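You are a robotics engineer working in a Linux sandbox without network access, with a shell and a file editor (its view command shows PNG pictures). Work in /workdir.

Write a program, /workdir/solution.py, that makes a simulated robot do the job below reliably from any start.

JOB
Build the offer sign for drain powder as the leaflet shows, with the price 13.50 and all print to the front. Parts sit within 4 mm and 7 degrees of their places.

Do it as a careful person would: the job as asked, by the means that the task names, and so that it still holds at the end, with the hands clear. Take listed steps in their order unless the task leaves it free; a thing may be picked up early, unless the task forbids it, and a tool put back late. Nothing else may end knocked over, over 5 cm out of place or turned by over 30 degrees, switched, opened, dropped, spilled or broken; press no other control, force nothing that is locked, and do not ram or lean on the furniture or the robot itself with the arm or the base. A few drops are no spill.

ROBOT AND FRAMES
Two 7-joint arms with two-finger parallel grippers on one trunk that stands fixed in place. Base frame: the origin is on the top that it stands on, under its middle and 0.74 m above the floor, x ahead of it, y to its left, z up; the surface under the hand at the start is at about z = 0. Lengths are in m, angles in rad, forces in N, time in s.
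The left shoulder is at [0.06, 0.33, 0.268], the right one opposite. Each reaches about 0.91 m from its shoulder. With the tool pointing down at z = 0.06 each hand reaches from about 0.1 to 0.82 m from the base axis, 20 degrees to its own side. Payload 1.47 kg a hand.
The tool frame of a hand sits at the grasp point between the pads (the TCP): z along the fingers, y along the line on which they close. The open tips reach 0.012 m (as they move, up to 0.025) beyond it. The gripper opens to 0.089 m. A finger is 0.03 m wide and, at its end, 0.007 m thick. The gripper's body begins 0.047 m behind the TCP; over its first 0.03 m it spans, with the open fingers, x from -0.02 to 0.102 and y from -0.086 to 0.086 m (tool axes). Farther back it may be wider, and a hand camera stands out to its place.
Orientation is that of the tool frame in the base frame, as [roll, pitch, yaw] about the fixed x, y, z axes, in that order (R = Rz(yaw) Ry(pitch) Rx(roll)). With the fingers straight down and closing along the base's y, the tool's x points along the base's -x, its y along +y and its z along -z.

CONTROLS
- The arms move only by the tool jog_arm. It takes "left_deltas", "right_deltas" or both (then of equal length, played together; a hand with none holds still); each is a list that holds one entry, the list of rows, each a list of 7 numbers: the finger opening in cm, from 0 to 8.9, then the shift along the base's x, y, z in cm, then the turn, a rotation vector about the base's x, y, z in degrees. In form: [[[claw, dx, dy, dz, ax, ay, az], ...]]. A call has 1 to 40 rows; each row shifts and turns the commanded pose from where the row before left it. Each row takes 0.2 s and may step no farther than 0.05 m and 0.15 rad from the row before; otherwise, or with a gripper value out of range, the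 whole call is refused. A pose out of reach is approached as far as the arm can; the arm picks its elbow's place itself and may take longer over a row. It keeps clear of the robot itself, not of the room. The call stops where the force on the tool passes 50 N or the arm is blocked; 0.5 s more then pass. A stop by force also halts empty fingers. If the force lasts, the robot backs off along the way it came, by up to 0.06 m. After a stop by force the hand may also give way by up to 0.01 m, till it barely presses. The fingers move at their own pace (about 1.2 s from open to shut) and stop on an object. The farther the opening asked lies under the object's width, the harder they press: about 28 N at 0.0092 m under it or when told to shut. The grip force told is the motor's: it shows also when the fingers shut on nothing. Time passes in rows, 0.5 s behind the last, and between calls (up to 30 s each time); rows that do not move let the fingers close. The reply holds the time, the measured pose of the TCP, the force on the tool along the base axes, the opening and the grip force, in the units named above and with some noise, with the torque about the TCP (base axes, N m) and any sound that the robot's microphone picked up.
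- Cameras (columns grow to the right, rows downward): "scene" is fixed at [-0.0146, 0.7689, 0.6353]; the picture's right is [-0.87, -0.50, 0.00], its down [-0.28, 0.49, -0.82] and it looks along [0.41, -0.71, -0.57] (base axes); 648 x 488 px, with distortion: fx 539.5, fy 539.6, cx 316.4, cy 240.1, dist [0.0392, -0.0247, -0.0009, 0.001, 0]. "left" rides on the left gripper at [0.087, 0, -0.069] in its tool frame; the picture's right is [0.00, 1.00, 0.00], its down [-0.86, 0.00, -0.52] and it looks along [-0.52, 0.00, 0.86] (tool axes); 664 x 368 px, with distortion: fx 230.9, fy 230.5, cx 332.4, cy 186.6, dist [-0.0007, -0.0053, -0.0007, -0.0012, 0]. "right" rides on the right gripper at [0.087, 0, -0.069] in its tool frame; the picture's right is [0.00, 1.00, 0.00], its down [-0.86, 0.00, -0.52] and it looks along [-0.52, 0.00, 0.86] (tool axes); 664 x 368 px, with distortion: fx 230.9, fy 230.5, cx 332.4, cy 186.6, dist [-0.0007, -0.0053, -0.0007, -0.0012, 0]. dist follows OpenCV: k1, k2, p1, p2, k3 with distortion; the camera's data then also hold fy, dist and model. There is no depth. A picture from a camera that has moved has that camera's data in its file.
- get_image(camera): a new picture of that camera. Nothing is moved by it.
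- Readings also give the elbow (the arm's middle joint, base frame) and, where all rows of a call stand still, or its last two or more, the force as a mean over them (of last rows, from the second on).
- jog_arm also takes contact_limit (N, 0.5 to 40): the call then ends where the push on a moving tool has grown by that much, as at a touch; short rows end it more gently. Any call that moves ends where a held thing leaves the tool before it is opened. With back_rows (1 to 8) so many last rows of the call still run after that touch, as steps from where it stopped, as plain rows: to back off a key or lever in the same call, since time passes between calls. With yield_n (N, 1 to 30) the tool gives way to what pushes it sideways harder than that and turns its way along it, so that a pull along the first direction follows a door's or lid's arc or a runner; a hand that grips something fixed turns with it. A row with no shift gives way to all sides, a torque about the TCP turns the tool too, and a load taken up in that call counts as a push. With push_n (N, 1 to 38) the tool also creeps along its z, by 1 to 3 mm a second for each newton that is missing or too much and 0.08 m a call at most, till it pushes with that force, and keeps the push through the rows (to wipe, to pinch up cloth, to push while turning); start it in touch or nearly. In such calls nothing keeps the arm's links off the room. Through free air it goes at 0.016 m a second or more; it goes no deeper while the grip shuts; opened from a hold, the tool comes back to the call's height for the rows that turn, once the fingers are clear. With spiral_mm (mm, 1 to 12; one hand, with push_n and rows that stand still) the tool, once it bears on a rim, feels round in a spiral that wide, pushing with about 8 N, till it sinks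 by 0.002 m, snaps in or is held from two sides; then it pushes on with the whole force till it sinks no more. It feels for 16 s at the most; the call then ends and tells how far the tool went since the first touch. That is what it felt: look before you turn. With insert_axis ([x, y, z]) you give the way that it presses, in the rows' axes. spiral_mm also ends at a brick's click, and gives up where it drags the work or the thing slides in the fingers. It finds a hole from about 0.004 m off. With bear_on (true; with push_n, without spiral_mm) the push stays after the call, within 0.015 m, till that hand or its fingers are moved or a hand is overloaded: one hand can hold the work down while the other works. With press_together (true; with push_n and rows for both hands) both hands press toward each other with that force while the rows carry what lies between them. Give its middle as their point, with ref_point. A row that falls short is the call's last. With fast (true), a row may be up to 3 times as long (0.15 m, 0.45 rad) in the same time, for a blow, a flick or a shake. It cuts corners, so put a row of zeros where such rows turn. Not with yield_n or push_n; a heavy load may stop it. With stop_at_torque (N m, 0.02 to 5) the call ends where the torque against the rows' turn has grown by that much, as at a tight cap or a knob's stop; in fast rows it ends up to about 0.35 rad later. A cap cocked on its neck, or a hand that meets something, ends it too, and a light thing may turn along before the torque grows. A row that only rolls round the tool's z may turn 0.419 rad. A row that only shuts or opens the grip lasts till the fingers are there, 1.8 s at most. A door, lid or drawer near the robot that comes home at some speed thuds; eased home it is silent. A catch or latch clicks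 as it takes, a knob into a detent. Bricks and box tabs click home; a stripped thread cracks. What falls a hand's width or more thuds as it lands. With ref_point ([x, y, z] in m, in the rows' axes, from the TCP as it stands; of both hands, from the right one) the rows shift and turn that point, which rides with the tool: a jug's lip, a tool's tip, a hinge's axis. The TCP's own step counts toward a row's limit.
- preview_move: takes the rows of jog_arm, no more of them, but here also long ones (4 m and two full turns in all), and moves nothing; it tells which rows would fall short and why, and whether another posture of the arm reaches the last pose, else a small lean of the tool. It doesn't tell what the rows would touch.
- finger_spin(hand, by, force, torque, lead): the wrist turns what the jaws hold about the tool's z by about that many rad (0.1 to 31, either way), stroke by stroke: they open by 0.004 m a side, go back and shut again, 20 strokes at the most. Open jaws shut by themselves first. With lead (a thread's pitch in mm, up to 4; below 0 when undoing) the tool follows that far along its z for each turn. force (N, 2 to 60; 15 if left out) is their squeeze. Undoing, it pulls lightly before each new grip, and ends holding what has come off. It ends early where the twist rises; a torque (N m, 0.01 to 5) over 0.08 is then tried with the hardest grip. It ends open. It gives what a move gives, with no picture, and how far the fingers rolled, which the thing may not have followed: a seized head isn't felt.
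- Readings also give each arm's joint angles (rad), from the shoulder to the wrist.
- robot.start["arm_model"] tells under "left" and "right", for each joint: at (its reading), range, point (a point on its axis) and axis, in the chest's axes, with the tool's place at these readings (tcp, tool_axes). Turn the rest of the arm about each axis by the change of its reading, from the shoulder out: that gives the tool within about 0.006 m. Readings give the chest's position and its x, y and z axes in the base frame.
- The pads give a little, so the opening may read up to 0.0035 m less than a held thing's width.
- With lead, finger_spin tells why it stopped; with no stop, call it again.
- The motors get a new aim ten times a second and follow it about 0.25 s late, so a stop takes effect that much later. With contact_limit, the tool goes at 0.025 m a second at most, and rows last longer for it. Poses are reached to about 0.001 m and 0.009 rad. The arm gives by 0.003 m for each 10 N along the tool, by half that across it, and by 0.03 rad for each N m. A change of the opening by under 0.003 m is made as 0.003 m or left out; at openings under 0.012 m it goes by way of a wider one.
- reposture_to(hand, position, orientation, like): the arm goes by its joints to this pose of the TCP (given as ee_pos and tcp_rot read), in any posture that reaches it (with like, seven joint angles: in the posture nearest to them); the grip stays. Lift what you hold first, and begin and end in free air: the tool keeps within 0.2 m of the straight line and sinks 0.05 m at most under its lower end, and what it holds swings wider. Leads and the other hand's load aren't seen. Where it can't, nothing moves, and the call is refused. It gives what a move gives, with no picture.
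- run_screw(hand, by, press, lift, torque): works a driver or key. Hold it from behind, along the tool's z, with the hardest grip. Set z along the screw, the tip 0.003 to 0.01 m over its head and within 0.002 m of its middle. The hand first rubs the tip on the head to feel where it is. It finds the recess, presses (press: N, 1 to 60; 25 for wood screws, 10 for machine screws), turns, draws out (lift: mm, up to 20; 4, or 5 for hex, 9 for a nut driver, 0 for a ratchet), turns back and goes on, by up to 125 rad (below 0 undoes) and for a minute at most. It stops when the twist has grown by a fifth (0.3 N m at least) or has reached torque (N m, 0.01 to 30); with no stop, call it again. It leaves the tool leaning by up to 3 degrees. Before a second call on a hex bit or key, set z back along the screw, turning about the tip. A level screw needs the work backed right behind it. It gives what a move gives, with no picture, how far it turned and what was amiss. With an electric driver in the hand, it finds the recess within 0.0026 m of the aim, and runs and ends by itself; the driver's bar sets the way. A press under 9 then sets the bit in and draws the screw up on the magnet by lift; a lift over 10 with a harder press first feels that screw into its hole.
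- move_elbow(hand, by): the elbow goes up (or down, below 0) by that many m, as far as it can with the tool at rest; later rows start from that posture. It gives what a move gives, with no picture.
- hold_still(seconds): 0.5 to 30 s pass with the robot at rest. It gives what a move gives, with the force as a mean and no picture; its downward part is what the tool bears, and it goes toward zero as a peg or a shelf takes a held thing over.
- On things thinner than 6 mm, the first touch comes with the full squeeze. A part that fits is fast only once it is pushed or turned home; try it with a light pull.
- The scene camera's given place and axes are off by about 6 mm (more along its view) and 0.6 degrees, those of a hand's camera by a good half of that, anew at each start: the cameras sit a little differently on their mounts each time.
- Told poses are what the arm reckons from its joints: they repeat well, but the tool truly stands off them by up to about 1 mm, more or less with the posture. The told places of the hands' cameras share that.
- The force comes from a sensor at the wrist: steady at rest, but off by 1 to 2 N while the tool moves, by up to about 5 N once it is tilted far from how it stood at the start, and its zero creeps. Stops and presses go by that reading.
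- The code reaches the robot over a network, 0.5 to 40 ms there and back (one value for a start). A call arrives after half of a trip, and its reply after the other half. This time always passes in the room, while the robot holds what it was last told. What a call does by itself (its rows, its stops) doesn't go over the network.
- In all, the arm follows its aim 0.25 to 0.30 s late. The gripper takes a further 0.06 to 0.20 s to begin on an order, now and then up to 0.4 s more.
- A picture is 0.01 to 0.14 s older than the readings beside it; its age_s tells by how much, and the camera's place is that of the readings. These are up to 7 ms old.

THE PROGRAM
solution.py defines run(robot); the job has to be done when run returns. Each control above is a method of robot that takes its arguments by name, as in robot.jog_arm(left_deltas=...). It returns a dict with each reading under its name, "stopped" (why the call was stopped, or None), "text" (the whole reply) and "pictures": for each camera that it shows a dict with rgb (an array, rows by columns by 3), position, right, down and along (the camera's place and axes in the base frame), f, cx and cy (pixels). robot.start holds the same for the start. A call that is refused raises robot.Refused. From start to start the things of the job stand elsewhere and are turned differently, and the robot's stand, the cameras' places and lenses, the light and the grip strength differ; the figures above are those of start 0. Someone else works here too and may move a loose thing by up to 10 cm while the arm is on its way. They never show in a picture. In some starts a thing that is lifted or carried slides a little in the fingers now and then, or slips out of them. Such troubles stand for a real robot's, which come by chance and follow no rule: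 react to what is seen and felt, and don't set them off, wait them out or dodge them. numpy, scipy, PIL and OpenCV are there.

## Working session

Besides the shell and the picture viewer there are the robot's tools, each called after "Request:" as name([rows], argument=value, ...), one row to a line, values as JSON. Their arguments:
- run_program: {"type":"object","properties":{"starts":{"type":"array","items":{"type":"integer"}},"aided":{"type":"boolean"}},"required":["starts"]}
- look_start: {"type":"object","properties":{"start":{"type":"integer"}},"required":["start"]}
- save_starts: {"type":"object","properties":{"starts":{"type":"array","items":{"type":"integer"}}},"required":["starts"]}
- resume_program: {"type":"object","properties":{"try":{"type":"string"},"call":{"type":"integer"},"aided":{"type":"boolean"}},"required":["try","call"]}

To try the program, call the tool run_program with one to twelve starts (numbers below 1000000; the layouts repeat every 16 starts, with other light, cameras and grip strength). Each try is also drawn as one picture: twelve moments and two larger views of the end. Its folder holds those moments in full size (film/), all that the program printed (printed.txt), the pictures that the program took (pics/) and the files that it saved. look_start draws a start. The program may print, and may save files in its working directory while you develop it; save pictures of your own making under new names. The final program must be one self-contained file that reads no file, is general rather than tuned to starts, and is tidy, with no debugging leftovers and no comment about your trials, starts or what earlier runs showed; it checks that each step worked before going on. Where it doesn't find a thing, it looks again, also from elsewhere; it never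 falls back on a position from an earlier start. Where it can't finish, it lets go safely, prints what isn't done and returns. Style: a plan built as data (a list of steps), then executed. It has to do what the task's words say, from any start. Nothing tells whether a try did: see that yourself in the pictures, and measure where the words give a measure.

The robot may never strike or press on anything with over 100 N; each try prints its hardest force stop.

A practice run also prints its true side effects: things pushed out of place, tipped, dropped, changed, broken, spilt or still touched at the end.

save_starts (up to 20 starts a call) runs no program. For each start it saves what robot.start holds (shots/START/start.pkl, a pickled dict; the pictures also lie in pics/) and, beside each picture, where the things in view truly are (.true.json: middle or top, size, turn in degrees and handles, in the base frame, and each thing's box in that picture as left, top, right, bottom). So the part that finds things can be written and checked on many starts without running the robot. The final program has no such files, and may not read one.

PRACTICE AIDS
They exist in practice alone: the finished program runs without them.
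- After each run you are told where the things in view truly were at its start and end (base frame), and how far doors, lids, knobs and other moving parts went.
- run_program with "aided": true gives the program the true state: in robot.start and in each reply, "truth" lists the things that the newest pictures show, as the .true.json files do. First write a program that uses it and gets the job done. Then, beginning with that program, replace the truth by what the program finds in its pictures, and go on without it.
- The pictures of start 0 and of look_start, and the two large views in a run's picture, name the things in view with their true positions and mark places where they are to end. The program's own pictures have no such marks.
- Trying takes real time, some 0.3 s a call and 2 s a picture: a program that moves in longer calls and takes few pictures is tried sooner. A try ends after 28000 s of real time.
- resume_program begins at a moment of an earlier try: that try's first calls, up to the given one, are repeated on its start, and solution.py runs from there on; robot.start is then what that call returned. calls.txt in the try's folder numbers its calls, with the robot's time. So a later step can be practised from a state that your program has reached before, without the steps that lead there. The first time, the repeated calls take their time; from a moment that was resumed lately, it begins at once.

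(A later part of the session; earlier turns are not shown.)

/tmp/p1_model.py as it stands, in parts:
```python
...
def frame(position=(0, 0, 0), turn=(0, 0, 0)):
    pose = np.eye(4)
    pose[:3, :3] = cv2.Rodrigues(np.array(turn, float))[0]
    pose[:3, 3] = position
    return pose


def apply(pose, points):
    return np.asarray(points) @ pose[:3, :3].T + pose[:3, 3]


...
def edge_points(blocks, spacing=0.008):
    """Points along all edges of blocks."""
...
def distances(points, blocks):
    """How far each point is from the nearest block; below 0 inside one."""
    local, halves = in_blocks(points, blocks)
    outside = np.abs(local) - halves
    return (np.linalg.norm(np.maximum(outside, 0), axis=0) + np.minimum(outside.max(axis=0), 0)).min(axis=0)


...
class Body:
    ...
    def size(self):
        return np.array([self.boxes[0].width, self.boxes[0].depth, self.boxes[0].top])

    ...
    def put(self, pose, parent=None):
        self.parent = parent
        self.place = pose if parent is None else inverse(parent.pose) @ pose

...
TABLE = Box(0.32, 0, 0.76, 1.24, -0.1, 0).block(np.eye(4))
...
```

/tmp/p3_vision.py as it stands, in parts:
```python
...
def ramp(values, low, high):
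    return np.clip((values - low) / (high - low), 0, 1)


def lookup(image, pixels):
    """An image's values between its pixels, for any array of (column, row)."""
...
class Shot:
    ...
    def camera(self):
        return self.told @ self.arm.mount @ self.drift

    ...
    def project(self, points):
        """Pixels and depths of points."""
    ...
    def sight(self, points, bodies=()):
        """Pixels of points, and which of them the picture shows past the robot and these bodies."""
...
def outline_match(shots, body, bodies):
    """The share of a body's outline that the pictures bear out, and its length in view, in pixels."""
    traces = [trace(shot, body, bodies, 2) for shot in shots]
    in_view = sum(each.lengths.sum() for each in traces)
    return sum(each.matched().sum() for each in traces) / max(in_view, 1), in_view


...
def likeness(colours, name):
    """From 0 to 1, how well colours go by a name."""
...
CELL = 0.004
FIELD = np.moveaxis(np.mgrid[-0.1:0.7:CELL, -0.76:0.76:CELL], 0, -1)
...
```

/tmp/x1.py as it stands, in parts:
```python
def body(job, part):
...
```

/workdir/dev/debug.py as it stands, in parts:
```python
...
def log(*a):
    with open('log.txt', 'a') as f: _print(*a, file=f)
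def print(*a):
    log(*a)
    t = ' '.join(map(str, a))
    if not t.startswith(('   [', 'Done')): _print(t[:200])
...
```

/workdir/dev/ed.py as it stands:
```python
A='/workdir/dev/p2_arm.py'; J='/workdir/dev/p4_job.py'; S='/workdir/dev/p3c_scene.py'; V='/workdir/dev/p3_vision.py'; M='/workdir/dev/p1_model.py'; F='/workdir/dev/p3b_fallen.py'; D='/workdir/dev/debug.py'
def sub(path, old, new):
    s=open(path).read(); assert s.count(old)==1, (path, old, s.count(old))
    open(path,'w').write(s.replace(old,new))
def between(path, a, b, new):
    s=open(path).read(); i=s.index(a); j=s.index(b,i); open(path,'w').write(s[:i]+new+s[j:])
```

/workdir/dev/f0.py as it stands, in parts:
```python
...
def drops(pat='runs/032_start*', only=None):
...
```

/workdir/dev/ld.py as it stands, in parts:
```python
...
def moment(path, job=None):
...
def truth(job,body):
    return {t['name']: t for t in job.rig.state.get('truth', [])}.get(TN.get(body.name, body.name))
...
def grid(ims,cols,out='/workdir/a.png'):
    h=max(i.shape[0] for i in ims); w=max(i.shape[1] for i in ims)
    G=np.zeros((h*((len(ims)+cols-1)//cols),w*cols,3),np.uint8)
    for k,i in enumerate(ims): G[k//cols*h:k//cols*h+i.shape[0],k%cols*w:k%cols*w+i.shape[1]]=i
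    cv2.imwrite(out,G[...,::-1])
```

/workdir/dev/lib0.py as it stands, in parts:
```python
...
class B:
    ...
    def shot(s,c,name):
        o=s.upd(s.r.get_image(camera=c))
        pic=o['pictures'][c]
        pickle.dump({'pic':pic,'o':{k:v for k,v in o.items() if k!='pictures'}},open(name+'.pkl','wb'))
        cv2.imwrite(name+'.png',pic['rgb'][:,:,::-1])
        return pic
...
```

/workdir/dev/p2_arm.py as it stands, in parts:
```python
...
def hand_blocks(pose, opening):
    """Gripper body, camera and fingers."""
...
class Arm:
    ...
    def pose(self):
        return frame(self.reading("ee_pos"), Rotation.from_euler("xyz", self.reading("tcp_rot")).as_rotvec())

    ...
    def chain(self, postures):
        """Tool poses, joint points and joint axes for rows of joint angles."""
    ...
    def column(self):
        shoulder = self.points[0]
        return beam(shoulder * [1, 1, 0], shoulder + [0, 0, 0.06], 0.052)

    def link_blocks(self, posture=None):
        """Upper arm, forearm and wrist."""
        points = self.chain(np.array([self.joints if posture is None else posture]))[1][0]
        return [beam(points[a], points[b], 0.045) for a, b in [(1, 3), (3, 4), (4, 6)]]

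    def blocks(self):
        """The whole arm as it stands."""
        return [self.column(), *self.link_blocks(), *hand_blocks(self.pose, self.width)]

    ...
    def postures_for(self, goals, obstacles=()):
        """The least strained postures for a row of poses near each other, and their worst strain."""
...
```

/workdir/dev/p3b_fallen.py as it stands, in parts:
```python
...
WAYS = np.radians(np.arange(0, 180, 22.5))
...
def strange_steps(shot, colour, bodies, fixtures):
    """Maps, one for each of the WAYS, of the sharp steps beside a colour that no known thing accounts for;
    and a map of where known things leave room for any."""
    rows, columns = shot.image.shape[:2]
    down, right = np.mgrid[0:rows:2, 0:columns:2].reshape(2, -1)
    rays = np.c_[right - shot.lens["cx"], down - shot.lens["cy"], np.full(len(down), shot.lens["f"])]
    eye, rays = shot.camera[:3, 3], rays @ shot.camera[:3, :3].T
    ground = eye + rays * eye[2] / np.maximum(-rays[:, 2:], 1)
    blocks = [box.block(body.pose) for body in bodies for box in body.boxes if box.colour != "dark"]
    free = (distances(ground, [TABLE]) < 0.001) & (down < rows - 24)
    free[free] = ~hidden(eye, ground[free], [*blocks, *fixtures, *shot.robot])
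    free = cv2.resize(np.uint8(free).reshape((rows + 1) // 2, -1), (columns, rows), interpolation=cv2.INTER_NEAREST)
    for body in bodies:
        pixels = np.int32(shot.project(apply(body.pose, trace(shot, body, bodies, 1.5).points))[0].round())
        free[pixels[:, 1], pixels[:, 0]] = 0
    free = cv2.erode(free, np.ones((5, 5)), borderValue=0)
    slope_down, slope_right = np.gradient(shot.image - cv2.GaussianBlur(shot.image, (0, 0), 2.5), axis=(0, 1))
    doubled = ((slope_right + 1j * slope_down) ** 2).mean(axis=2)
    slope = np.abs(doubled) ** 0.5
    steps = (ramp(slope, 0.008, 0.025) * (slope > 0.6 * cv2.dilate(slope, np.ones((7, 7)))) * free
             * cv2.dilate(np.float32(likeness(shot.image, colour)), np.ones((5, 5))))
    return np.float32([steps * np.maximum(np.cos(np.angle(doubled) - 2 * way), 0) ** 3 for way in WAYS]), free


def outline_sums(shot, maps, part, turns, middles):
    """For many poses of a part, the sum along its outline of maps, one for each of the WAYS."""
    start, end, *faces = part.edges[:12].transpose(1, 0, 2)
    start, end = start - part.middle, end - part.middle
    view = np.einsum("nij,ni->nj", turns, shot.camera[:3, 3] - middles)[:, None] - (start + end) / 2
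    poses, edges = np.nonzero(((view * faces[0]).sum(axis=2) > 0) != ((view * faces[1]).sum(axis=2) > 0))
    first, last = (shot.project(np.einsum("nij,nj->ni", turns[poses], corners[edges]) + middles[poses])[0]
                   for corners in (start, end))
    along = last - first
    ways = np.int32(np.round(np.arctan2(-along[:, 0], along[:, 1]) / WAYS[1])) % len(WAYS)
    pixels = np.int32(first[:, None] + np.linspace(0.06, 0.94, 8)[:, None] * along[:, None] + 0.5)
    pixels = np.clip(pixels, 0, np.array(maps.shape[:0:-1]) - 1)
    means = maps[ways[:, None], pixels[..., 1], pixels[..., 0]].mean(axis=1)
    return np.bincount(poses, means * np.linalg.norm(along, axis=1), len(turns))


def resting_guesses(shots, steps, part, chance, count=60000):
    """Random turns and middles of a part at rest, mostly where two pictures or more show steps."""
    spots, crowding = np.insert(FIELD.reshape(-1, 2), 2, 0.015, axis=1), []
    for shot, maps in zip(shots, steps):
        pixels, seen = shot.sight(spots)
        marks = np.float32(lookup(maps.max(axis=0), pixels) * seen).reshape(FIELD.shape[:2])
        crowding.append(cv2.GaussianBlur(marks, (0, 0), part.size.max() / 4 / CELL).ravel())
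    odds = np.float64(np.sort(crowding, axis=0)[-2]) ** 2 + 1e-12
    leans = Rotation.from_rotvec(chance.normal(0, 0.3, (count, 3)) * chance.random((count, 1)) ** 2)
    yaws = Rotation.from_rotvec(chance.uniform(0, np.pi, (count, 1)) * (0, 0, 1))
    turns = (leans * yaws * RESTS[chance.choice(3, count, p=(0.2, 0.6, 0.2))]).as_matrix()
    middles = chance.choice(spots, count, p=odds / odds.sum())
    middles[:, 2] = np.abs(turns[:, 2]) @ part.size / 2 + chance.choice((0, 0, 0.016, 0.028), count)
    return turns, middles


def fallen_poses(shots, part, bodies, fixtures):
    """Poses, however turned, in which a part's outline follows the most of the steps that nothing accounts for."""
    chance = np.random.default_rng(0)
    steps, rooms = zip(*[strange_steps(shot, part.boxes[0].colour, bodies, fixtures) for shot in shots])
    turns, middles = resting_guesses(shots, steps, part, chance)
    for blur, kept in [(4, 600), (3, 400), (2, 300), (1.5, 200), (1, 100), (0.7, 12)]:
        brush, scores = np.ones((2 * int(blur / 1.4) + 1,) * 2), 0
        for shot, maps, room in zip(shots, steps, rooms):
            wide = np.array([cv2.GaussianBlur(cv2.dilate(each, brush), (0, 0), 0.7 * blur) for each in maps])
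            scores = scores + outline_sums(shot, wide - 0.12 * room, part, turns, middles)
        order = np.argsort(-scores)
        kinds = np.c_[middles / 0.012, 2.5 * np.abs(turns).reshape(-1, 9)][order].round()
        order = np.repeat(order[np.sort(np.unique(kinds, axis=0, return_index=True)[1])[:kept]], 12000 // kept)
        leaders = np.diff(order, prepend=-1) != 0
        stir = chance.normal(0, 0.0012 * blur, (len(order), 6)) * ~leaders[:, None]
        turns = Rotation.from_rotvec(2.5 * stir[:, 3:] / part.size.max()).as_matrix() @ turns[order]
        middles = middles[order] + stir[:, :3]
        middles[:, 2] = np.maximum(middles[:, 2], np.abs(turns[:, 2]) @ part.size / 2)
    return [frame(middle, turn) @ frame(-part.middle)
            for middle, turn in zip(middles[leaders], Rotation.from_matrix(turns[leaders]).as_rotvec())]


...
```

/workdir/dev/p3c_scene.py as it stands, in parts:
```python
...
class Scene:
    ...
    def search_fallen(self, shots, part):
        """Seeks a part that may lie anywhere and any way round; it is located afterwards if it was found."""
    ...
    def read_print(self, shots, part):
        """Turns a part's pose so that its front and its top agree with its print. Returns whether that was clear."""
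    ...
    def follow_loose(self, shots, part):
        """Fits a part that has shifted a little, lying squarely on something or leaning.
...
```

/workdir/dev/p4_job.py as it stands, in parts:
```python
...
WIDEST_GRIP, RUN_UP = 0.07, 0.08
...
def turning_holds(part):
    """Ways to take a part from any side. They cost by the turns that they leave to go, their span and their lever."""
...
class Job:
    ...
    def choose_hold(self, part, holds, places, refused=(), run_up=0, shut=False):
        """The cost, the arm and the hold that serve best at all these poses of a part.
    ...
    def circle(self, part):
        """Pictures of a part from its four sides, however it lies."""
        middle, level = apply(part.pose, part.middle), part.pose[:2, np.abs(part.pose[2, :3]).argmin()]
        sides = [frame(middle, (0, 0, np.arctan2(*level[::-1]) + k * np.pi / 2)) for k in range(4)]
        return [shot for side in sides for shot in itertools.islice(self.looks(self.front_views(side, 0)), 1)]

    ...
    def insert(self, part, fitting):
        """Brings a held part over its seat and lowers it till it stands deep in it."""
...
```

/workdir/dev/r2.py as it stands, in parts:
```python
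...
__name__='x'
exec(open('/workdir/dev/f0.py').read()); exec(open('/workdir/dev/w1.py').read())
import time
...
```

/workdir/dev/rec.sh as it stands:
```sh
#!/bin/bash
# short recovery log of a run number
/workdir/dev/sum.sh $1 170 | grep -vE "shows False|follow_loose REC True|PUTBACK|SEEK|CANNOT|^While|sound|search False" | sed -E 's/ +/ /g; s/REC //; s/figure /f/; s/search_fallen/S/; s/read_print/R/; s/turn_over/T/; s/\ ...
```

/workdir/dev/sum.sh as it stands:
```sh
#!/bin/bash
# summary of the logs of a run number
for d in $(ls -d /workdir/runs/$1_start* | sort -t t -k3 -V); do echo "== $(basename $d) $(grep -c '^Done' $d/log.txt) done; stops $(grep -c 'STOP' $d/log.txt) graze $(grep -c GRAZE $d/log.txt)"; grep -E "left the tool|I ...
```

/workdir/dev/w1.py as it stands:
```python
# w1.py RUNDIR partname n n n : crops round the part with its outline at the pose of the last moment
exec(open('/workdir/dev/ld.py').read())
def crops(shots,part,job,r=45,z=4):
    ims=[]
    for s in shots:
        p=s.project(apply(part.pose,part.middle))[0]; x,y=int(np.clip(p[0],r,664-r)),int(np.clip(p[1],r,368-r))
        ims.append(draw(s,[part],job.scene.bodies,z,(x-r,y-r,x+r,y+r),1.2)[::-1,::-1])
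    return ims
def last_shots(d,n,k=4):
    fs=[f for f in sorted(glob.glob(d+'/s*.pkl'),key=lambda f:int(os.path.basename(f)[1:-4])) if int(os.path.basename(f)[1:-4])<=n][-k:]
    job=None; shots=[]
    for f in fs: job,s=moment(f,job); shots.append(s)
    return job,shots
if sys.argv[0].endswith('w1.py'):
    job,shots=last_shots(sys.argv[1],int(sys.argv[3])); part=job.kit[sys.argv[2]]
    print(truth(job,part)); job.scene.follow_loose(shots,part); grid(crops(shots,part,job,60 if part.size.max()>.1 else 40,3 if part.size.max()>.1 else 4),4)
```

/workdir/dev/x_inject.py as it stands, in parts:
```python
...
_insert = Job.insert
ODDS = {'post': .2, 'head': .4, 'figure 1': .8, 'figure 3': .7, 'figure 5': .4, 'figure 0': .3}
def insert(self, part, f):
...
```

```bash
cd /workdir && dev/rec.sh 038 | cut -c1-130 | sed -n '31,60p'; cat > /tmp/a.py <<'EOF'
exec(open('/workdir/dev/w1.py').read())
job,shots=last_shots('runs/038_start10',16); part=job.kit['figure 1']
job.scene.follow_loose(shots,part); job.scene.read_print(shots,part)
holds=turning_holds(part); tried=[]
for k in range(6):
    c,arm,hold=job.choose_hold(part,holds,[part.pose],tried,RUN_UP); tried.append((arm,hold))
    g=part.pose@hold; hand=edge_points(hand_blocks(g,.052),.01)
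    col=job.rig.arms['left'].points[0,:2]
    p,s=arm.postures_for([g]); 
    print(arm.side,round(c,1),g[:3,3]*1000,g[:3,2]*10,'col',np.linalg.norm(hand[:,:2]-col,axis=1).min()*1000,'links-col',distances(edge_points(arm.link_blocks(p[0])[1:],.02),[job.rig.arms['left'].column()]).min()*1000,p[0],'wrist z',edge_points(arm.link_blocks(p[0])[1:],.02)[:,2].min()*1000,'hand z',edge_points(hand_blocks(g,.052)[:2],.01)[:,2].min()*1000)
EOF
python3 /tmp/a.py
```

```text
 [221] T right w66 pitch 0 left 1
 [233] SPLIT 1 [0.7 -0.3 -0.1 2.1 -0.1 1.4 1.5] [1 0.2 0 1.4 0 1.5 1.6]
 [234] SPLIT 1 [1 0.2 0 1.4 -0.1 1.5 1.6] [1.3 0.8 0 0.7 0 1.6 1.8]
 [237] NOWAY right [212 319 268] [0 0 -1] the right hand fell short [214 317 269]
 [237] NOWAY right [212 319 268] [0 0 -1] the right hand fell short [214 317 269]
 [260] R True 0.37 f1 at [212 319 2.2] up [0 -1 0] err [-0.4 -1 -0.8] tilt 90/90
 [260] T left w34 pitch 25 left 1
 [270] shut 0.0339 z 0.0289 [-2 1.3 7.5]
 [308] SPLIT 1 [0.5 -0.3 0.2 2 0 1.5 0.5] [0 -0.9 0.3 2.4 0.3 1.7 1.1]
 [309] SPLIT 1 [0 -0.9 0.3 2.4 0.3 1.7 1.1] [-0.5 -1.5 0.4 2.7 0.5 1.9 1.6]
 [310] SPLIT 0 [0 -0.9 0.3 2.4 0.3 1.7 1.1] [-0.3 -1.2 0.4 2.5 0.4 1.8 1.3]
 [311] SPLIT 0 [-0.3 -1.2 0.3 2.5 0.4 1.8 1.3] [-0.5 -1.5 0.4 2.7 0.5 1.9 1.6]
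 [317] R True 0.39 f1 at [221 -201 2.6] up [0 -1 0] err [0 -1 -0.4] tilt 90/90
 [317] T left w34 pitch 45 left 0
 [336] shut 0.0339 z 0.0281 [-0.3 0.5 1.3]
 [377] R True 0.36 f1 at [220 -200 33] up [0 0 1] err [0.3 -0.5 0.1] tilt 0/0
 [399] shut 0.0048 z 0.0468 [0.1 0 -0.8]
right 7.4 [210.4 314.5  26.5] [ 3.6  7.9 -5. ] col 75.0868575143608 links-col 54.404564 [ 1.   0.8  0.4  1.9 -2.7  0.6  2.6] wrist z 72.1827653032587 hand z 12.016129596801164
right 7.5 [202.4 297.2  29.1] [ 3.   6.4 -7.1] col 75.05443353078647 links-col 42.18779 [ 1.   0.7  0.4  1.8 -2.2  0.3  2.1] wrist z 96.18192670028691 hand z 39.719227112323644
left 8.5 [202.4 297.2  29.1] [ 3.   6.4 -7.1] col 75.05443353078647 links-col -4.7682076 [ 0.7 -0.2  0.4  3.1 -0.7  0.9  2.8] wrist z 122.09790240365466 hand z 39.719227112323644
right 13.7 [212.6 319.2  25.1] [ -0.  -0. -10.] col 84.20105650206489 links-col 52.30539 [ 1.1  1.   0.4  1.2 -0.4  1.   0.4] wrist z 146.177531796951 hand z 72.12124733828462
right 13.8 [212.6 319.2  25.1] [ -0.  -0. -10.] col 84.20105650206492 links-col 52.319294 [ 1.1  1.   0.4  1.2 -0.4  1.  -2.7] wrist z 146.17885370147133 hand z 72.121247357141
right 14.7 [212.6 319.2  25.1] [ -0.  -0. -10.] col 83.04704309698707 links-col 52.369324 [ 1.1  1.   0.4  1.2 -0.4  1.   2. ] wrist z 146.17523572034864 hand z 72.12124734520239
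```

```bash
cd /workdir; cat dev/f0.py dev/f1.py dev/f1.sh; grep -c search_fallen runs/03[3-59]_start*/log.txt
```

```text
exec(open('/workdir/dev/ld.py').read())
def drops(pat='runs/032_start*', only=None):
    for d in sorted(glob.glob(pat)):
        job=None; earlier=[]
        for l in open(d+'/log.txt'):
            if l.startswith('DROPPED'):
                _,name,x,y,*ns=l.split(); name=name.replace('_',' ')
                if only and not any(o in name for o in only): earlier.append(name); continue
                shots=[]; T={}
                for n in ns:
                    job,s=moment(f'{d}/s{int(n):03d}.pkl',job); shots.append(s); T.update({t['name']:t for t in job.rig.state['truth']})
                yield d.split('start')[1],job,job.kit[name],np.array([float(x),float(y)]),shots,T.get(TN.get(name,name)),[T[TN.get(e,e)] for e in earlier if TN.get(e,e) in T]
                earlier.append(name)
if __name__=='__main__':
    ims=[]; out=[]
    for d,job,part,spot,shots,t,_ in drops():
        if t is None: out.append(f'{d} {part.name} unseen'); continue
        c=np.array(t['centre']); out.append(f"{d} {part.name[:8]} {np.linalg.norm(c[:2]-spot)*1000:.0f}mm z{c[2]*1000:.0f} t{t['tilt']}")
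        best=max(shots,key=lambda s:(s.sight(c[None]+(0,0,.004),job.scene.bodies)[1][0],-np.linalg.norm(s.camera[:3,3]-c)))
        p=best.project(c)[0]; r=70 if max(part.size)>.15 else 45
        im=cv2.getRectSubPix(np.clip(best.lens['rgb']*1.3,0,255).astype(np.uint8),(2*r,2*r),tuple(map(float,p)))
        im=cv2.resize(im,(160,160),interpolation=cv2.INTER_CUBIC); cv2.putText(im,d,(2,12),0,.45,(0,255,0),1); ims.append(im)
    print('; '.join(out)); print(t); grid(ims,8)
__name__='x'
exec(open('/workdir/dev/f0.py').read())
import time
def masks(job,earlier,t):
    b=[beam(a.points[0]*[1,1,0],a.points[0]*[1,1,0]+[0,0,.03],.09) for a in job.arms]
    if job.scene.leaflet is not None: b.append((job.scene.leaflet[0],job.scene.leaflet[1]+(.02,.015,.01)))
    for e in earlier:
        if np.linalg.norm(np.subtract(e['centre'],t['centre']))>(max(e['size'])+max(t['size']))/2*.75 or max(e['size'])<.07 and np.linalg.norm(np.subtract(e['centre'],t['centre']))>.04:
            r=max(e['size'])*.52; lo,hi=e['foot_top_z']; b.append((frame(e['centre']),np.array([r,r,(hi-lo)/2])))
    return b
ims=[]; out=[]
for d,job,part,spot,shots,t,earlier in drops(sys.argv[1] if len(sys.argv)>1 else 'runs/032_start*'):
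    if t is None: continue
    c=np.array(t['centre']); t0=time.time(); bodies=job.scene.bodies
    ok=job.scene.search_fallen(shots,part,masks(job,earlier,t))
    if not ok: out.append(f'{d} {part.name} notfound BAD'); continue
    m,n=outline_match(shots,part,job.scene.bodies); place=part.place; cs=[]
    for turn in np.pi*np.eye(4,3,-1):
        part.place=place@part.about_middle(turn); cs.append(max(print_contrast(s,part,job.scene.bodies) for s in shots))
    part.place=place; k=job.scene.read_print(shots,part); p=part.pose
    k=f"{int(k)} [{' '.join(f'{v:.2f}' for v in sorted(cs)[::-1][:2])}] up{p[2,2]:.1f}/{np.cos(np.radians(t['tilt'])):.1f} front{-p[2,1]:.1f}"
    err=np.linalg.norm(apply(p,(0,0,part.size[2]/2))-c)*1000; tilt=np.degrees(np.arccos(abs(p[2,2])))
    out.append(f"{d} {part.name[:4]}{part.name[-1]} k{k} {m:.2f}/{n:.0f} e{err:.0f} t{tilt-min(t['tilt'],180-t['tilt']):.0f}"+(' BAD' if err>5 else ''))
    pickle.dump(p,open(f'/tmp/fallen_{d}_{part.name}.pkl','wb'))
print('; '.join(out), time.time()-t0)
cd /workdir; (OMP_NUM_THREADS=1 python3 dev/f1.py 'runs/032_start1*' > /tmp/o1 2>&1 &  OMP_NUM_THREADS=1 python3 dev/f1.py 'runs/032_start[3-9]' > /tmp/o2 2>&1; wait); cat /tmp/o1 /tmp/o2 | tr ';' '\n' > /tmp/o; grep -E "BAD|Error|line" /tmp/o | tr '\n' ';'; echo; echo good: $(grep -v BAD /tmp/o | grep -o '[01]\.[0-9]*/' | tr -d / | sort | tr '\n' ' ')
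runs/033_start8/log.txt:1
runs/033_start9/log.txt:1
runs/034_start8/log.txt:2
runs/034_start9/log.txt:2
runs/035_start1/log.txt:11
runs/035_start10/log.txt:1
runs/035_start12/log.txt:1
runs/035_start3/log.txt:1
runs/035_start4/log.txt:1
runs/035_start6/log.txt:2
runs/035_start8/log.txt:2
runs/035_start9/log.txt:11
runs/039_start4/log.txt:2
```

```bash
cd /workdir && cat > dev/f4.py <<'EOF'
# all search_fallen calls of injected runs, with the truth if in view
exec(open('/workdir/dev/w1.py').read())
import re
def searches(pat='runs/03[345]_start*'):
    for d in sorted(glob.glob(pat)):
        name=None
        L=open(d+'/log.txt').read().split('\n')
        for l in L:
            if m:=re.match(r'While fitting the (.*?): INJ',l): name=m[1]
            if m:=re.match(r'\s+\[(\d+)\] search_fallen REC (.*)',l):
                fs=[f for f in sorted(glob.glob(d+'/s*.pkl'),key=lambda f:int(os.path.basename(f)[1:-4])) if int(os.path.basename(f)[1:-4])<=int(m[1])][-4:]
                job=None; shots=[]; t=None; n=0
                for f in fs:
                    job,s=moment(f,job); shots.append(s)
                    if tt:=truth(job,job.kit[name]): t=tt; n+=1
                yield f'{d[7]}_{d.split("start")[1]}:{m[1]}',job,job.kit[name],shots,t,n,'NOT' not in m[2]
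if sys.argv[0].endswith('f4.py'):
    ims=[]
    for tag,job,part,shots,t,n,ok in searches():
        print(tag,part.name,ok,n,t and (np.round(np.array(t['centre'])*1000),t['tilt']),[round(np.linalg.norm(s.camera[:2,3]-t['centre'][:2]),2) for s in shots] if t and not ok else '')
        if t and not ok and len(ims)<32:
            c=np.array(t['centre'])
            for s in shots:
                p=s.project(c)[0]; r=45
                im=cv2.getRectSubPix(np.clip(s.lens['rgb']*1.2,0,255).astype(np.uint8),(2*r,2*r),tuple(map(float,np.clip(p,0,(663,367)))))
                im=cv2.resize(im[::-1,::-1],(150,150),interpolation=cv2.INTER_CUBIC); cv2.putText(im,tag,(2,12),0,.45,(0,255,0),1); ims.append(im)
    grid(ims,8)
EOF
python3 dev/f4.py
```

```text
3_8:193 head True 4 (array([ 189., -132.,   17.]), 90) 
3_9:179 post True 4 (array([264., 151.,   6.]), 90) 
4_8:193 head True 4 (array([228., -85.,  20.]), 180) 
4_8:445 figure 1 True 4 (array([282., 143.,  14.]), 90) 
4_9:198 post True 4 (array([213., -56.,   6.]), 90) 
4_9:321 head True 4 (array([215., -66.,  17.]), 90) 
5_1:279 figure 1 False 4 (array([578., 497.,  17.]), 90) [np.float64(0.28), np.float64(0.45), np.float64(0.27), np.float64(0.46)]
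5_1:291 figure 1 False 4 (array([578., 497.,  17.]), 90) [np.float64(0.35), np.float64(0.41), np.float64(0.24), np.float64(0.49)]
5_1:303 figure 1 False 4 (array([578., 497.,  17.]), 90) [np.float64(0.43), np.float64(0.61), np.float64(0.43), np.float64(0.61)]
5_1:316 figure 1 True 4 (array([578., 497.,  17.]), 90) 
5_1:739 figure 3 False 4 (array([402., 426.,  12.]), 90) [np.float64(0.29), np.float64(0.34), np.float64(0.17), np.float64(0.42)]
5_1:759 figure 3 False 4 (array([402., 426.,  12.]), 90) [np.float64(0.29), np.float64(0.43), np.float64(0.25), np.float64(0.45)]
5_1:779 figure 3 False 4 (array([402., 426.,  12.]), 90) [np.float64(0.35), np.float64(0.28), np.float64(0.17), np.float64(0.41)]
5_1:808 figure 3 False 4 (array([402., 426.,  12.]), 90) [np.float64(0.58), np.float64(0.67), np.float64(0.49), np.float64(0.73)]
5_1:828 figure 3 False 4 (array([402., 426.,  12.]), 90) [np.float64(0.61), np.float64(0.58), np.float64(0.45), np.float64(0.71)]
5_1:855 figure 3 False 4 (array([402., 426.,  12.]), 90) [np.float64(0.08), np.float64(0.33), np.float64(0.25), np.float64(0.23)]
5_1:875 figure 3 True 4 (array([402., 426.,  12.]), 90) 
5_10:238 figure 1 True 4 (array([213., 320.,   3.]), 90) 
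5_12:268 figure 1 True 4 (array([375., 209.,   3.]), 90) 
5_3:265 figure 1 True 4 (array([328., 323.,   3.]), 90) 
5_4:255 figure 1 True 4 (array([384., 289.,  21.]), 90) 
5_6:182 post False 4 (array([248.,  61.,  20.]), 90) [np.float64(0.13), np.float64(0.13), np.float64(0.16), np.float64(0.1)]
5_6:194 post True 4 (array([248.,  61.,  20.]), 90) 
5_8:261 figure 1 True 4 (array([339., 417.,   3.]), 90) 
5_8:538 figure 5 True 4 (array([302.,  16.,   3.]), 90) 
5_9:180 post False 4 (array([196., 145.,   6.]), 90) [np.float64(0.21), np.float64(0.14), np.float64(0.05), np.float64(0.25)]
5_9:192 post True 4 (array([196., 145.,   6.]), 90) 
5_9:421 figure 1 False 4 (array([321.,   9., 171.]), 90) [np.float64(0.15), np.float64(0.12), np.float64(0.17), np.float64(0.09)]
5_9:433 figure 1 False 4 (array([321.,   9., 171.]), 90) [np.float64(0.14), np.float64(0.29), np.float64(0.29), np.float64(0.12)]
5_9:445 figure 1 False 4 (array([321.,   9., 171.]), 90) [np.float64(0.32), np.float64(0.15), np.float64(0.31), np.float64(0.16)]
5_9:466 figure 1 False 4 (array([321.,   9., 171.]), 90) [np.float64(0.16), np.float64(0.29), np.float64(0.12), np.float64(0.31)]
5_9:478 figure 1 False 4 (array([321.,   9., 171.]), 90) [np.float64(0.32), np.float64(0.16), np.float64(0.16), np.float64(0.32)]
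5_9:497 figure 1 False 4 (array([321.,   9., 171.]), 90) [np.float64(0.44), np.float64(0.51), np.float64(0.58), np.float64(0.34)]
5_9:509 figure 1 False 4 (array([321.,   9., 171.]), 90) [np.float64(0.52), np.float64(0.44), np.float64(0.59), np.float64(0.35)]
5_9:528 figure 1 False 4 (array([321.,   9., 171.]), 90) [np.float64(0.46), np.float64(0.52), np.float64(0.35), np.float64(0.6)]
5_9:540 figure 1 False 4 (array([321.,   9., 171.]), 90) [np.float64(0.54), np.float64(0.46), np.float64(0.37), np.float64(0.6)]
```

View /workdir/a.png

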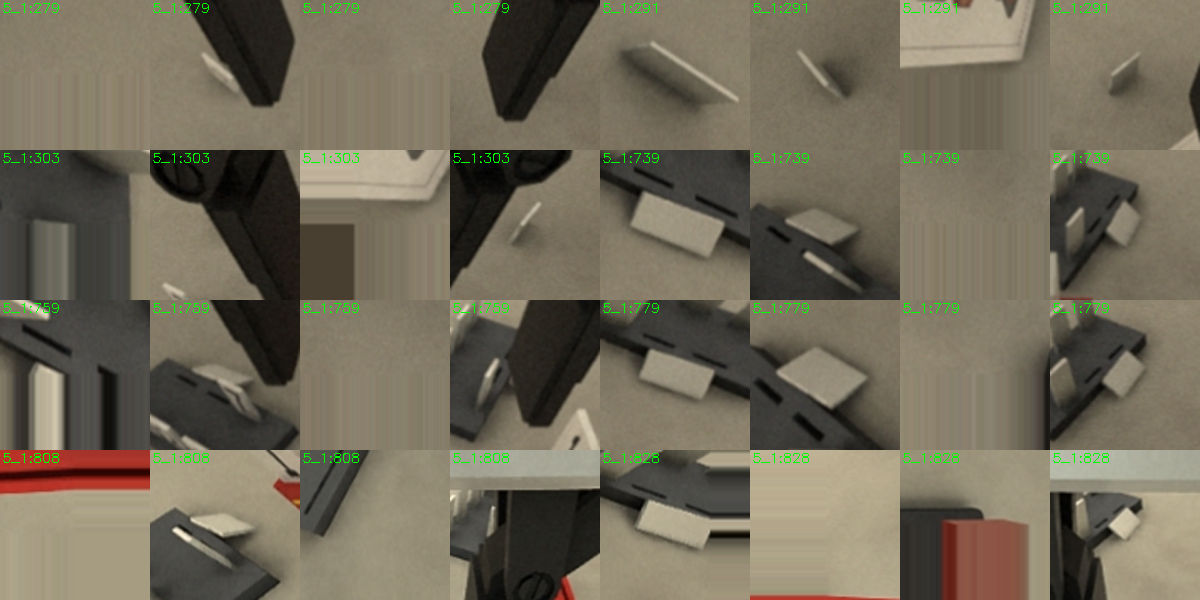

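```bash
cd /workdir && cat > dev/f5.py <<'EOF'
# finder diagnosis on all searches: rank of the true place among candidates, acceptance values
exec(open('/workdir/dev/f4.py').read())
__name__='x'
exec(open('/workdir/dev/f0.py').read().split("\n",1)[1])
import time
def cases(half):
    if half==0:
        for tag,job,part,shots,t,n,ok in searches():
            if t: yield tag,job,part,shots,t,[]
    else:
        for d,job,part,spot,shots,t,earlier in drops():
            if t and 'card' not in part.name: yield '2_'+d,job,part,shots,t,earlier
_fp=fallen_poses
for tag,job,part,shots,t,earlier in cases(int(sys.argv[1])):
    if len(sys.argv)>2 and not any(tag.startswith(x) for x in sys.argv[2:]): continue
    c=np.array(t['centre']); part.put(None); t0=time.time()
    views=sum(s.sight(c[None]+(0,0,.004),job.scene.bodies)[1][0] for s in shots)
    extra=[]
    for e in earlier:
        if np.linalg.norm(np.subtract(e['centre'],t['centre']))>(max(e['size'])+max(t['size']))/2*.75 or max(e['size'])<.07 and np.linalg.norm(np.subtract(e['centre'],t['centre']))>.04:
            r=max(e['size'])*.52; lo,hi=e['foot_top_z']; extra.append((frame(e['centre']),np.array([r,r,(hi-lo)/2])))
    seen=[]
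    def fallen_poses(shots,part,bodies,fixtures):
        ps=_fp(shots,part,bodies,[*fixtures,*extra]); seen.append(min(np.linalg.norm(apply(p,part.middle)-c) for p in ps)*1000); return ps
    job.scene.search_fallen(shots,part)
    e=np.linalg.norm(apply(part.pose,part.middle)-c)*1000 if part.located else -1
    m=outline_match(shots,part,job.scene.bodies) if part.located else (0,0)
    print(f"{'ok' if 0<=e<8 else 'MISS' if e<0 else 'WRONG'} {tag} {part.name[0]}{part.name[-1]} v{views} e{e:.0f} m{m[0]:.2f}/{m[1]:.0f} cand {[round(x) for x in seen]} {time.time()-t0:.0f}s",flush=True)
EOF
cat > dev/f5.sh <<'EOF'
cd /workdir; export OMP_NUM_THREADS=1; (python3 dev/f5.py 0 "$@" > /tmp/o1 2>&1 & python3 dev/f5.py 1 "$@" > /tmp/o2 2>&1; wait); cat /tmp/o1 /tmp/o2 > /tmp/o; grep -v ^ok /tmp/o | grep -v " v[01] " | cut -c1-100; echo ok: $(grep -c ^ok /tmp/o) $(grep ^ok /tmp/o | grep -o 'm[01]\.[0-9]*/[0-9]*' | sort | head -12 | tr '\n' ' ') wrong-unseen: $(grep ^WRONG /tmp/o | grep -c " v[01] ")
EOF
chmod +x dev/f5.sh; time dev/f5.sh
```

```text
WRONG 3_9:179 pt v4 e13 m0.72/632 cand [10] 4s
MISS 5_1:291 f1 v3 e-1 m0.00/0 cand [888, 847, 899] 10s
MISS 5_1:739 f3 v3 e-1 m0.00/0 cand [832, 818, 827] 10s
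MISS 5_1:779 f3 v3 e-1 m0.00/0 cand [842, 826, 762] 9s
MISS 5_1:828 f3 v2 e-1 m0.00/0 cand [552, 544, 1003] 10s
MISS 5_1:855 f3 v3 e-1 m0.00/0 cand [20, 165, 446] 10s
MISS 5_6:182 pt v4 e-1 m0.00/0 cand [552, 552, 552] 10s
MISS 5_9:180 pt v4 e-1 m0.00/0 cand [9, 417, 391] 9s
MISS 5_9:421 f1 v4 e-1 m0.00/0 cand [517, 506, 485] 10s
MISS 5_9:433 f1 v2 e-1 m0.00/0 cand [237, 569, 586] 10s
MISS 5_9:466 f1 v2 e-1 m0.00/0 cand [405, 400, 569] 10s
MISS 2_1 f1 v4 e-1 m0.00/0 cand [586, 557, 571] 10s
MISS 2_1 f5 v3 e-1 m0.00/0 cand [567, 558, 548] 9s
MISS 2_4 pt v4 e-1 m0.00/0 cand [445, 409, 486] 10s
MISS 2_6 f5 v3 e-1 m0.00/0 cand [973, 916, 940] 10s
WRONG 2_9 pt v4 e12 m0.71/628 cand [9] 3s
MISS 2_9 f1 v4 e-1 m0.00/0 cand [10, 307, 495] 9s
MISS 2_9 f3 v4 e-1 m0.00/0 cand [482, 487, 482] 10s
ok: 39 m0.74/601 m0.86/331 m0.86/340 m0.88/242 m0.89/327 m0.89/555 m0.90/1003 m0.90/222 m0.90/608 m0.90/614 m0.94/237 m0.94/329 wrong-unseen: 0
real	4m21.978s
user	6m24.257s
sys	0m24.039s
```

```bash
cd /workdir && cat > dev/f6.py <<'EOF'
# f6.py tag.. : step maps with the best candidate
exec(open('/workdir/dev/f4.py').read())
_fp=fallen_poses; ims=[]
for tag,job,part,shots,t,n,ok in searches('runs/035_start[169]'):
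    if tag not in sys.argv[1:]: continue
    class Stop(Exception): pass
    def fallen_poses(shots,part,bodies,fixtures):
        ps=_fp(shots,part,bodies,fixtures); print(tag,[tuple(np.int32(apply(p,part.middle)*1000).tolist()) for p in ps[:6]])
        for s in shots:
            st,free=strange_steps(s,part.boxes[0].colour,bodies,fixtures)
            im=np.clip(s.lens['rgb']*(0.5+.5*free[...,None]),0,255); im[...,1]=np.maximum(im[...,1],cv2.dilate(st.max(axis=0),np.ones((2,2)))*255); im=np.uint8(im).copy()
            cv2.circle(im,tuple(np.int32(s.project(np.array(t['centre']))[0]).tolist()),25,(0,0,255),2)
            cv2.circle(im,tuple(np.int32(s.project(apply(ps[0],part.middle))[0]).tolist()),25,(255,0,0),2)
            ims.append(cv2.resize(im[::-1,::-1],None,fx=.6,fy=.6,interpolation=cv2.INTER_AREA))
        raise Stop
    part.put(None)
    with suppress(Stop): job.scene.search_fallen(shots,part)
grid(ims,4)
EOF
python3 dev/f6.py 5_1:739 5_1:291 5_6:182
```

```text
5_1:291 [(425, -444, 33), (446, -429, 43), (423, -456, 25), (424, -458, 28), (431, -453, 33), (360, -373, 40)]
5_1:739 [(305, -398, 72), (325, -431, 53), (329, -452, 42), (328, -426, 62), (327, -447, 48), (295, -436, 36)]
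5_6:182 [(228, -500, 46), (216, -542, 23), (225, -495, 47), (254, -505, 37), (232, -495, 41), (245, -523, 17)]
```

View /workdir/a.png

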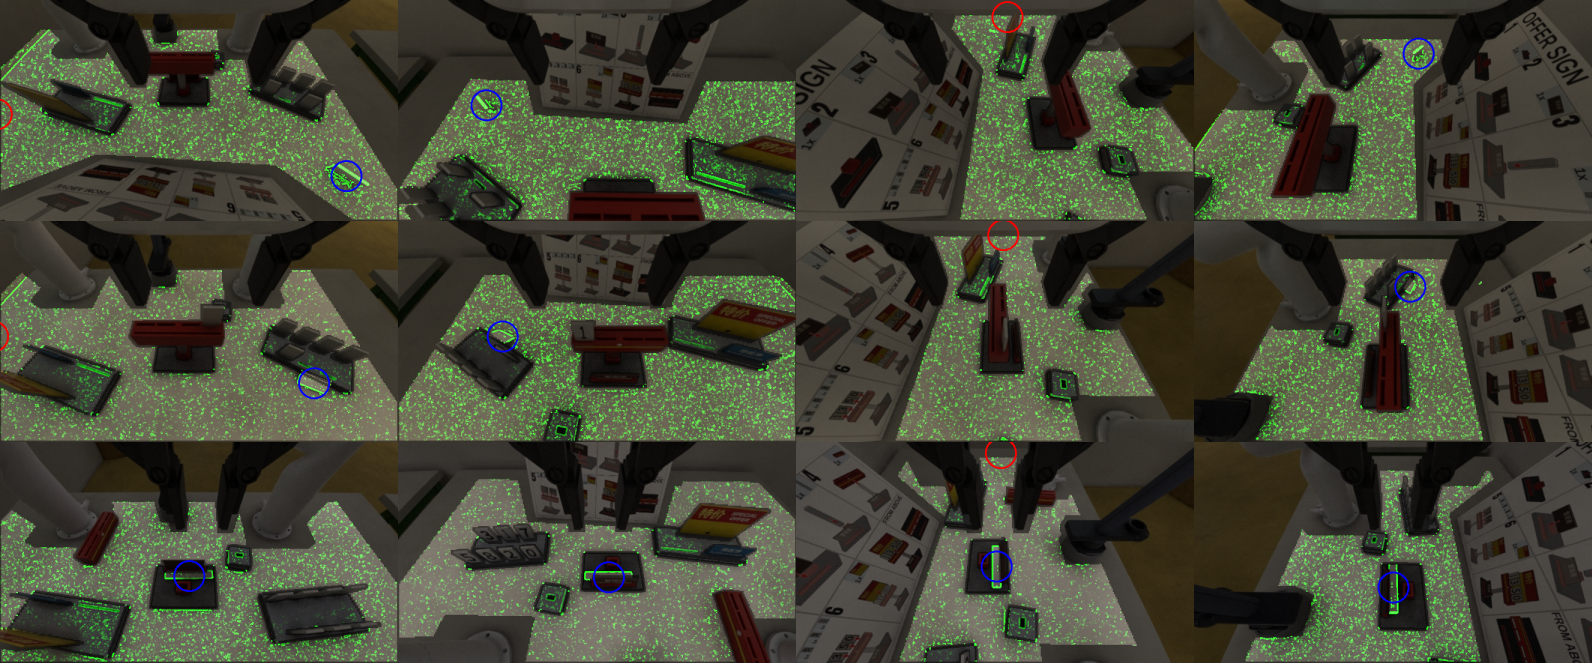

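```bash
cd /workdir && cat > /tmp/e.py <<'EOF'
exec(open('/workdir/dev/ed.py').read())
between(F,"    slope_down, slope_right = np.gradient(","\n\ndef outline_sums",'''    down, right = np.mgrid[-6:7, -6:7]
    slopes = []
    for way in WAYS:
        across, along = right * np.cos(way) + down * np.sin(way), down * np.cos(way) - right * np.sin(way)
        kernel = across * (np.exp(-across ** 2 / 1.2) - 0.05 * np.exp(-across ** 2 / 9)) * np.exp(-along ** 2 / 12)
        slopes.append(np.abs(cv2.filter2D(shot.image, -1, kernel / np.abs(kernel).sum()).mean(axis=2)))
    slopes = np.array(slopes)
    grain = max(np.median(slopes[:, free > 0]), 0.0015) if free.any() else 1
    sharpest = cv2.dilate(slopes.max(axis=0), np.ones((7, 7)))
    beside = cv2.dilate(np.float32(likeness(shot.image, colour)), np.ones((5, 5)))
    return np.float32(ramp(slopes, 3.5 * grain, 8 * grain) * ramp(slopes / (sharpest + 1e-9), 0.45, 0.7) * free * beside), free
''')
sub(F,'''for each in maps])
''','''for each in maps])
            wide[:, [0, -1]] = wide[..., [0, -1]] = 0
''')
EOF
python3 /tmp/e.py; python3 dev/f6.py 5_1:739 5_1:291 5_6:182
```

```text
5_1:291 [(578, 492, 20), (569, 506, 19), (578, 494, 18), (579, 495, 19), (570, 506, 19), (578, 495, 17)]
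5_1:739 [(400, 427, 14), (401, 426, 14), (400, 426, 14), (400, 427, 13), (401, 425, 15), (401, 425, 15)]
5_6:182 [(246, 60, 24), (247, 60, 30), (246, 61, 25), (246, 62, 29), (249, 61, 19), (248, 64, 32)]
```

View /workdir/a.png

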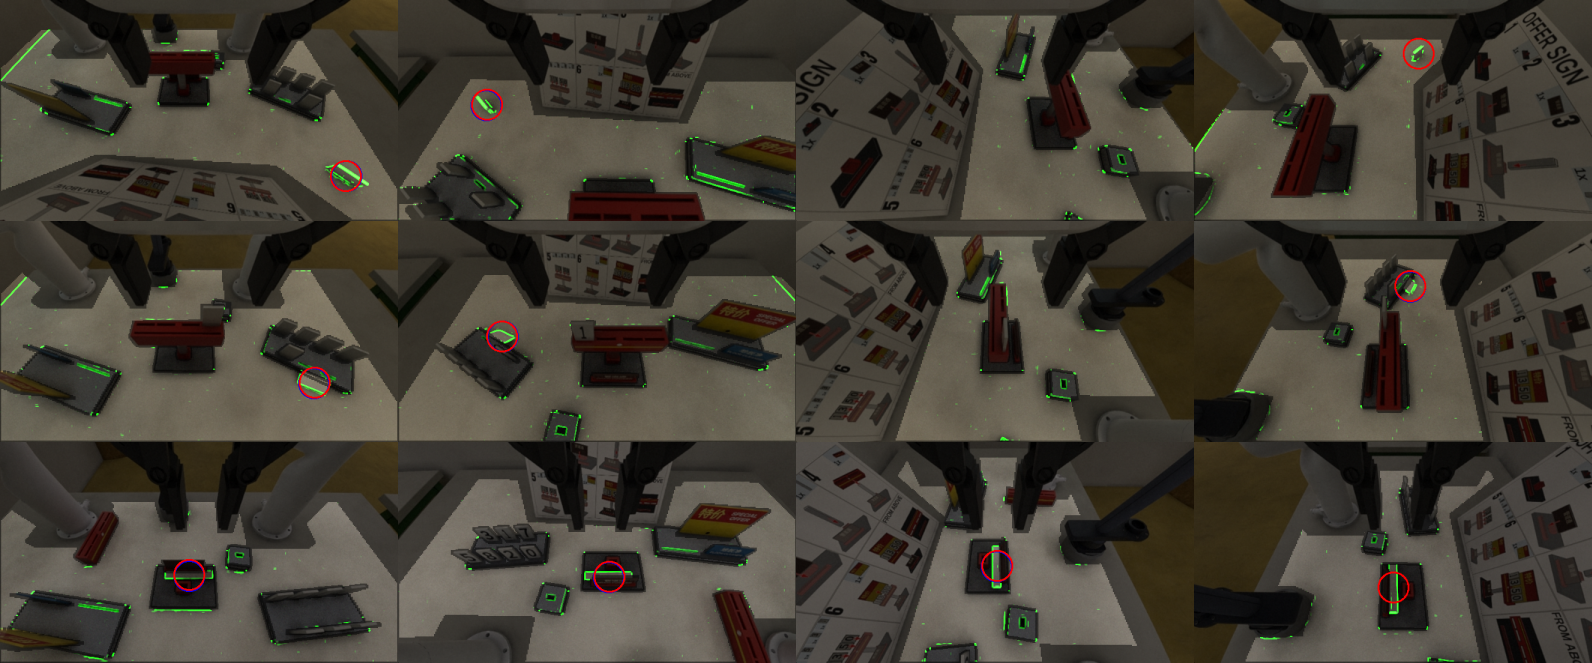

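```bash
cd /workdir && cat > /tmp/e.py <<'EOF'
exec(open('/workdir/dev/ed.py').read())
sub(F,'''if box.colour != "dark"]''','''if box.colour not in {"dark", "red"} - {colour}]''')
between(F,"def resting_guesses(","    odds = ",'''def resting_guesses(shots, steps, part, bodies, chance, count=60000):
    """Random turns and middles of a part at rest on the table or a thing, mostly where two pictures show steps."""
    ground, spots, crowding = np.insert(FIELD.reshape(-1, 2), 2, 0, axis=1), [], []
    for pose, half in [TABLE, *(body.blocks()[0] for body in bodies if body.thick)]:
        level = ground + (0, 0, pose[2, 3] + half[2])
        over, crowds = distances(level, [(pose, half)]) < 0.01, []
        for shot, maps in zip(shots, steps):
            pixels, seen = shot.sight(level + (0, 0, 0.012))
            marks = np.float32(lookup(maps.max(axis=0), pixels) * seen).reshape(FIELD.shape[:2])
            crowds.append(cv2.GaussianBlur(marks, (0, 0), part.size.max() / 4 / CELL).ravel()[over])
        spots.append(level[over])
        crowding.append(np.sort(crowds, axis=0)[-2])
''')
sub(F,"    odds = np.float64(np.sort(crowding, axis=0)[-2]) ** 2 + 1e-12","    odds = np.float64(np.concatenate(crowding)) ** 2 + 1e-12")
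sub(F,"chance.normal(0, 0.3, (count, 3))","chance.normal(0, 0.4, (count, 3))")
sub(F,"chance.choice(spots, count,","chance.choice(np.vstack(spots), count,")
sub(F,"    middles[:, 2] = np.abs(turns[:, 2]) @ part.size / 2 + chance.choice((0, 0, 0.016, 0.028), count)","    middles[:, 2] += np.abs(turns[:, 2]) @ part.size / 2")
sub(F,"resting_guesses(shots, steps, part, chance)","resting_guesses(shots, steps, part, bodies, chance)")
EOF
python3 /tmp/e.py; time dev/f5.sh
```

```text
WRONG 3_9:179 pt v4 e13 m0.72/631 cand [11] 5s
MISS 5_1:828 f3 v2 e-1 m0.00/0 cand [980, 546, 1025] 14s
WRONG 5_6:182 pt v4 e11 m0.90/565 cand [2] 5s
MISS 5_9:180 pt v4 e-1 m0.00/0 cand [9, 363, 223] 14s
WRONG 2_9 pt v4 e12 m0.71/631 cand [9] 5s
ok: 54 m0.74/601 m0.79/223 m0.79/586 m0.86/331 m0.86/616 m0.88/242 m0.88/315 m0.88/570 m0.89/196 m0.89/246 m0.89/327 m0.89/625 wrong-unseen: 1
real	4m23.938s
user	6m18.005s
sys	0m27.813s
```

```bash
cd /workdir; cat > /tmp/a.py <<'EOF'
exec(open('/workdir/dev/f4.py').read())
ims=[]
for tag,job,part,shots,t,n,ok in itertools.chain(searches('runs/033_start9'),searches('runs/035_start[69]')):
    if tag not in ('3_9:179','5_6:182','5_9:180'): continue
    part.put(None); job.scene.search_fallen(shots,part)
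    if not part.located:
        part.put(fallen_poses(shots,part,job.scene.bodies,[])[0])
    print(tag,(apply(part.pose,part.middle)-t['centre'])*1000,part.pose[2,:3],t['yaw'])
    ims+=crops(shots,part,job,50,3)
grid(ims,4)
EOF
python3 /tmp/a.py
```

```text
3_9:179 [ 0.1 -0.2 12.8] [-0.9  0.4  0. ] 97.0
5_6:182 [ 0.1 -0.2 11.4] [0.9 0.5 0. ] -179.0
5_9:180 [-0.1  5.2 10.2] [-0.3  1.  -0. ] -7.0
```

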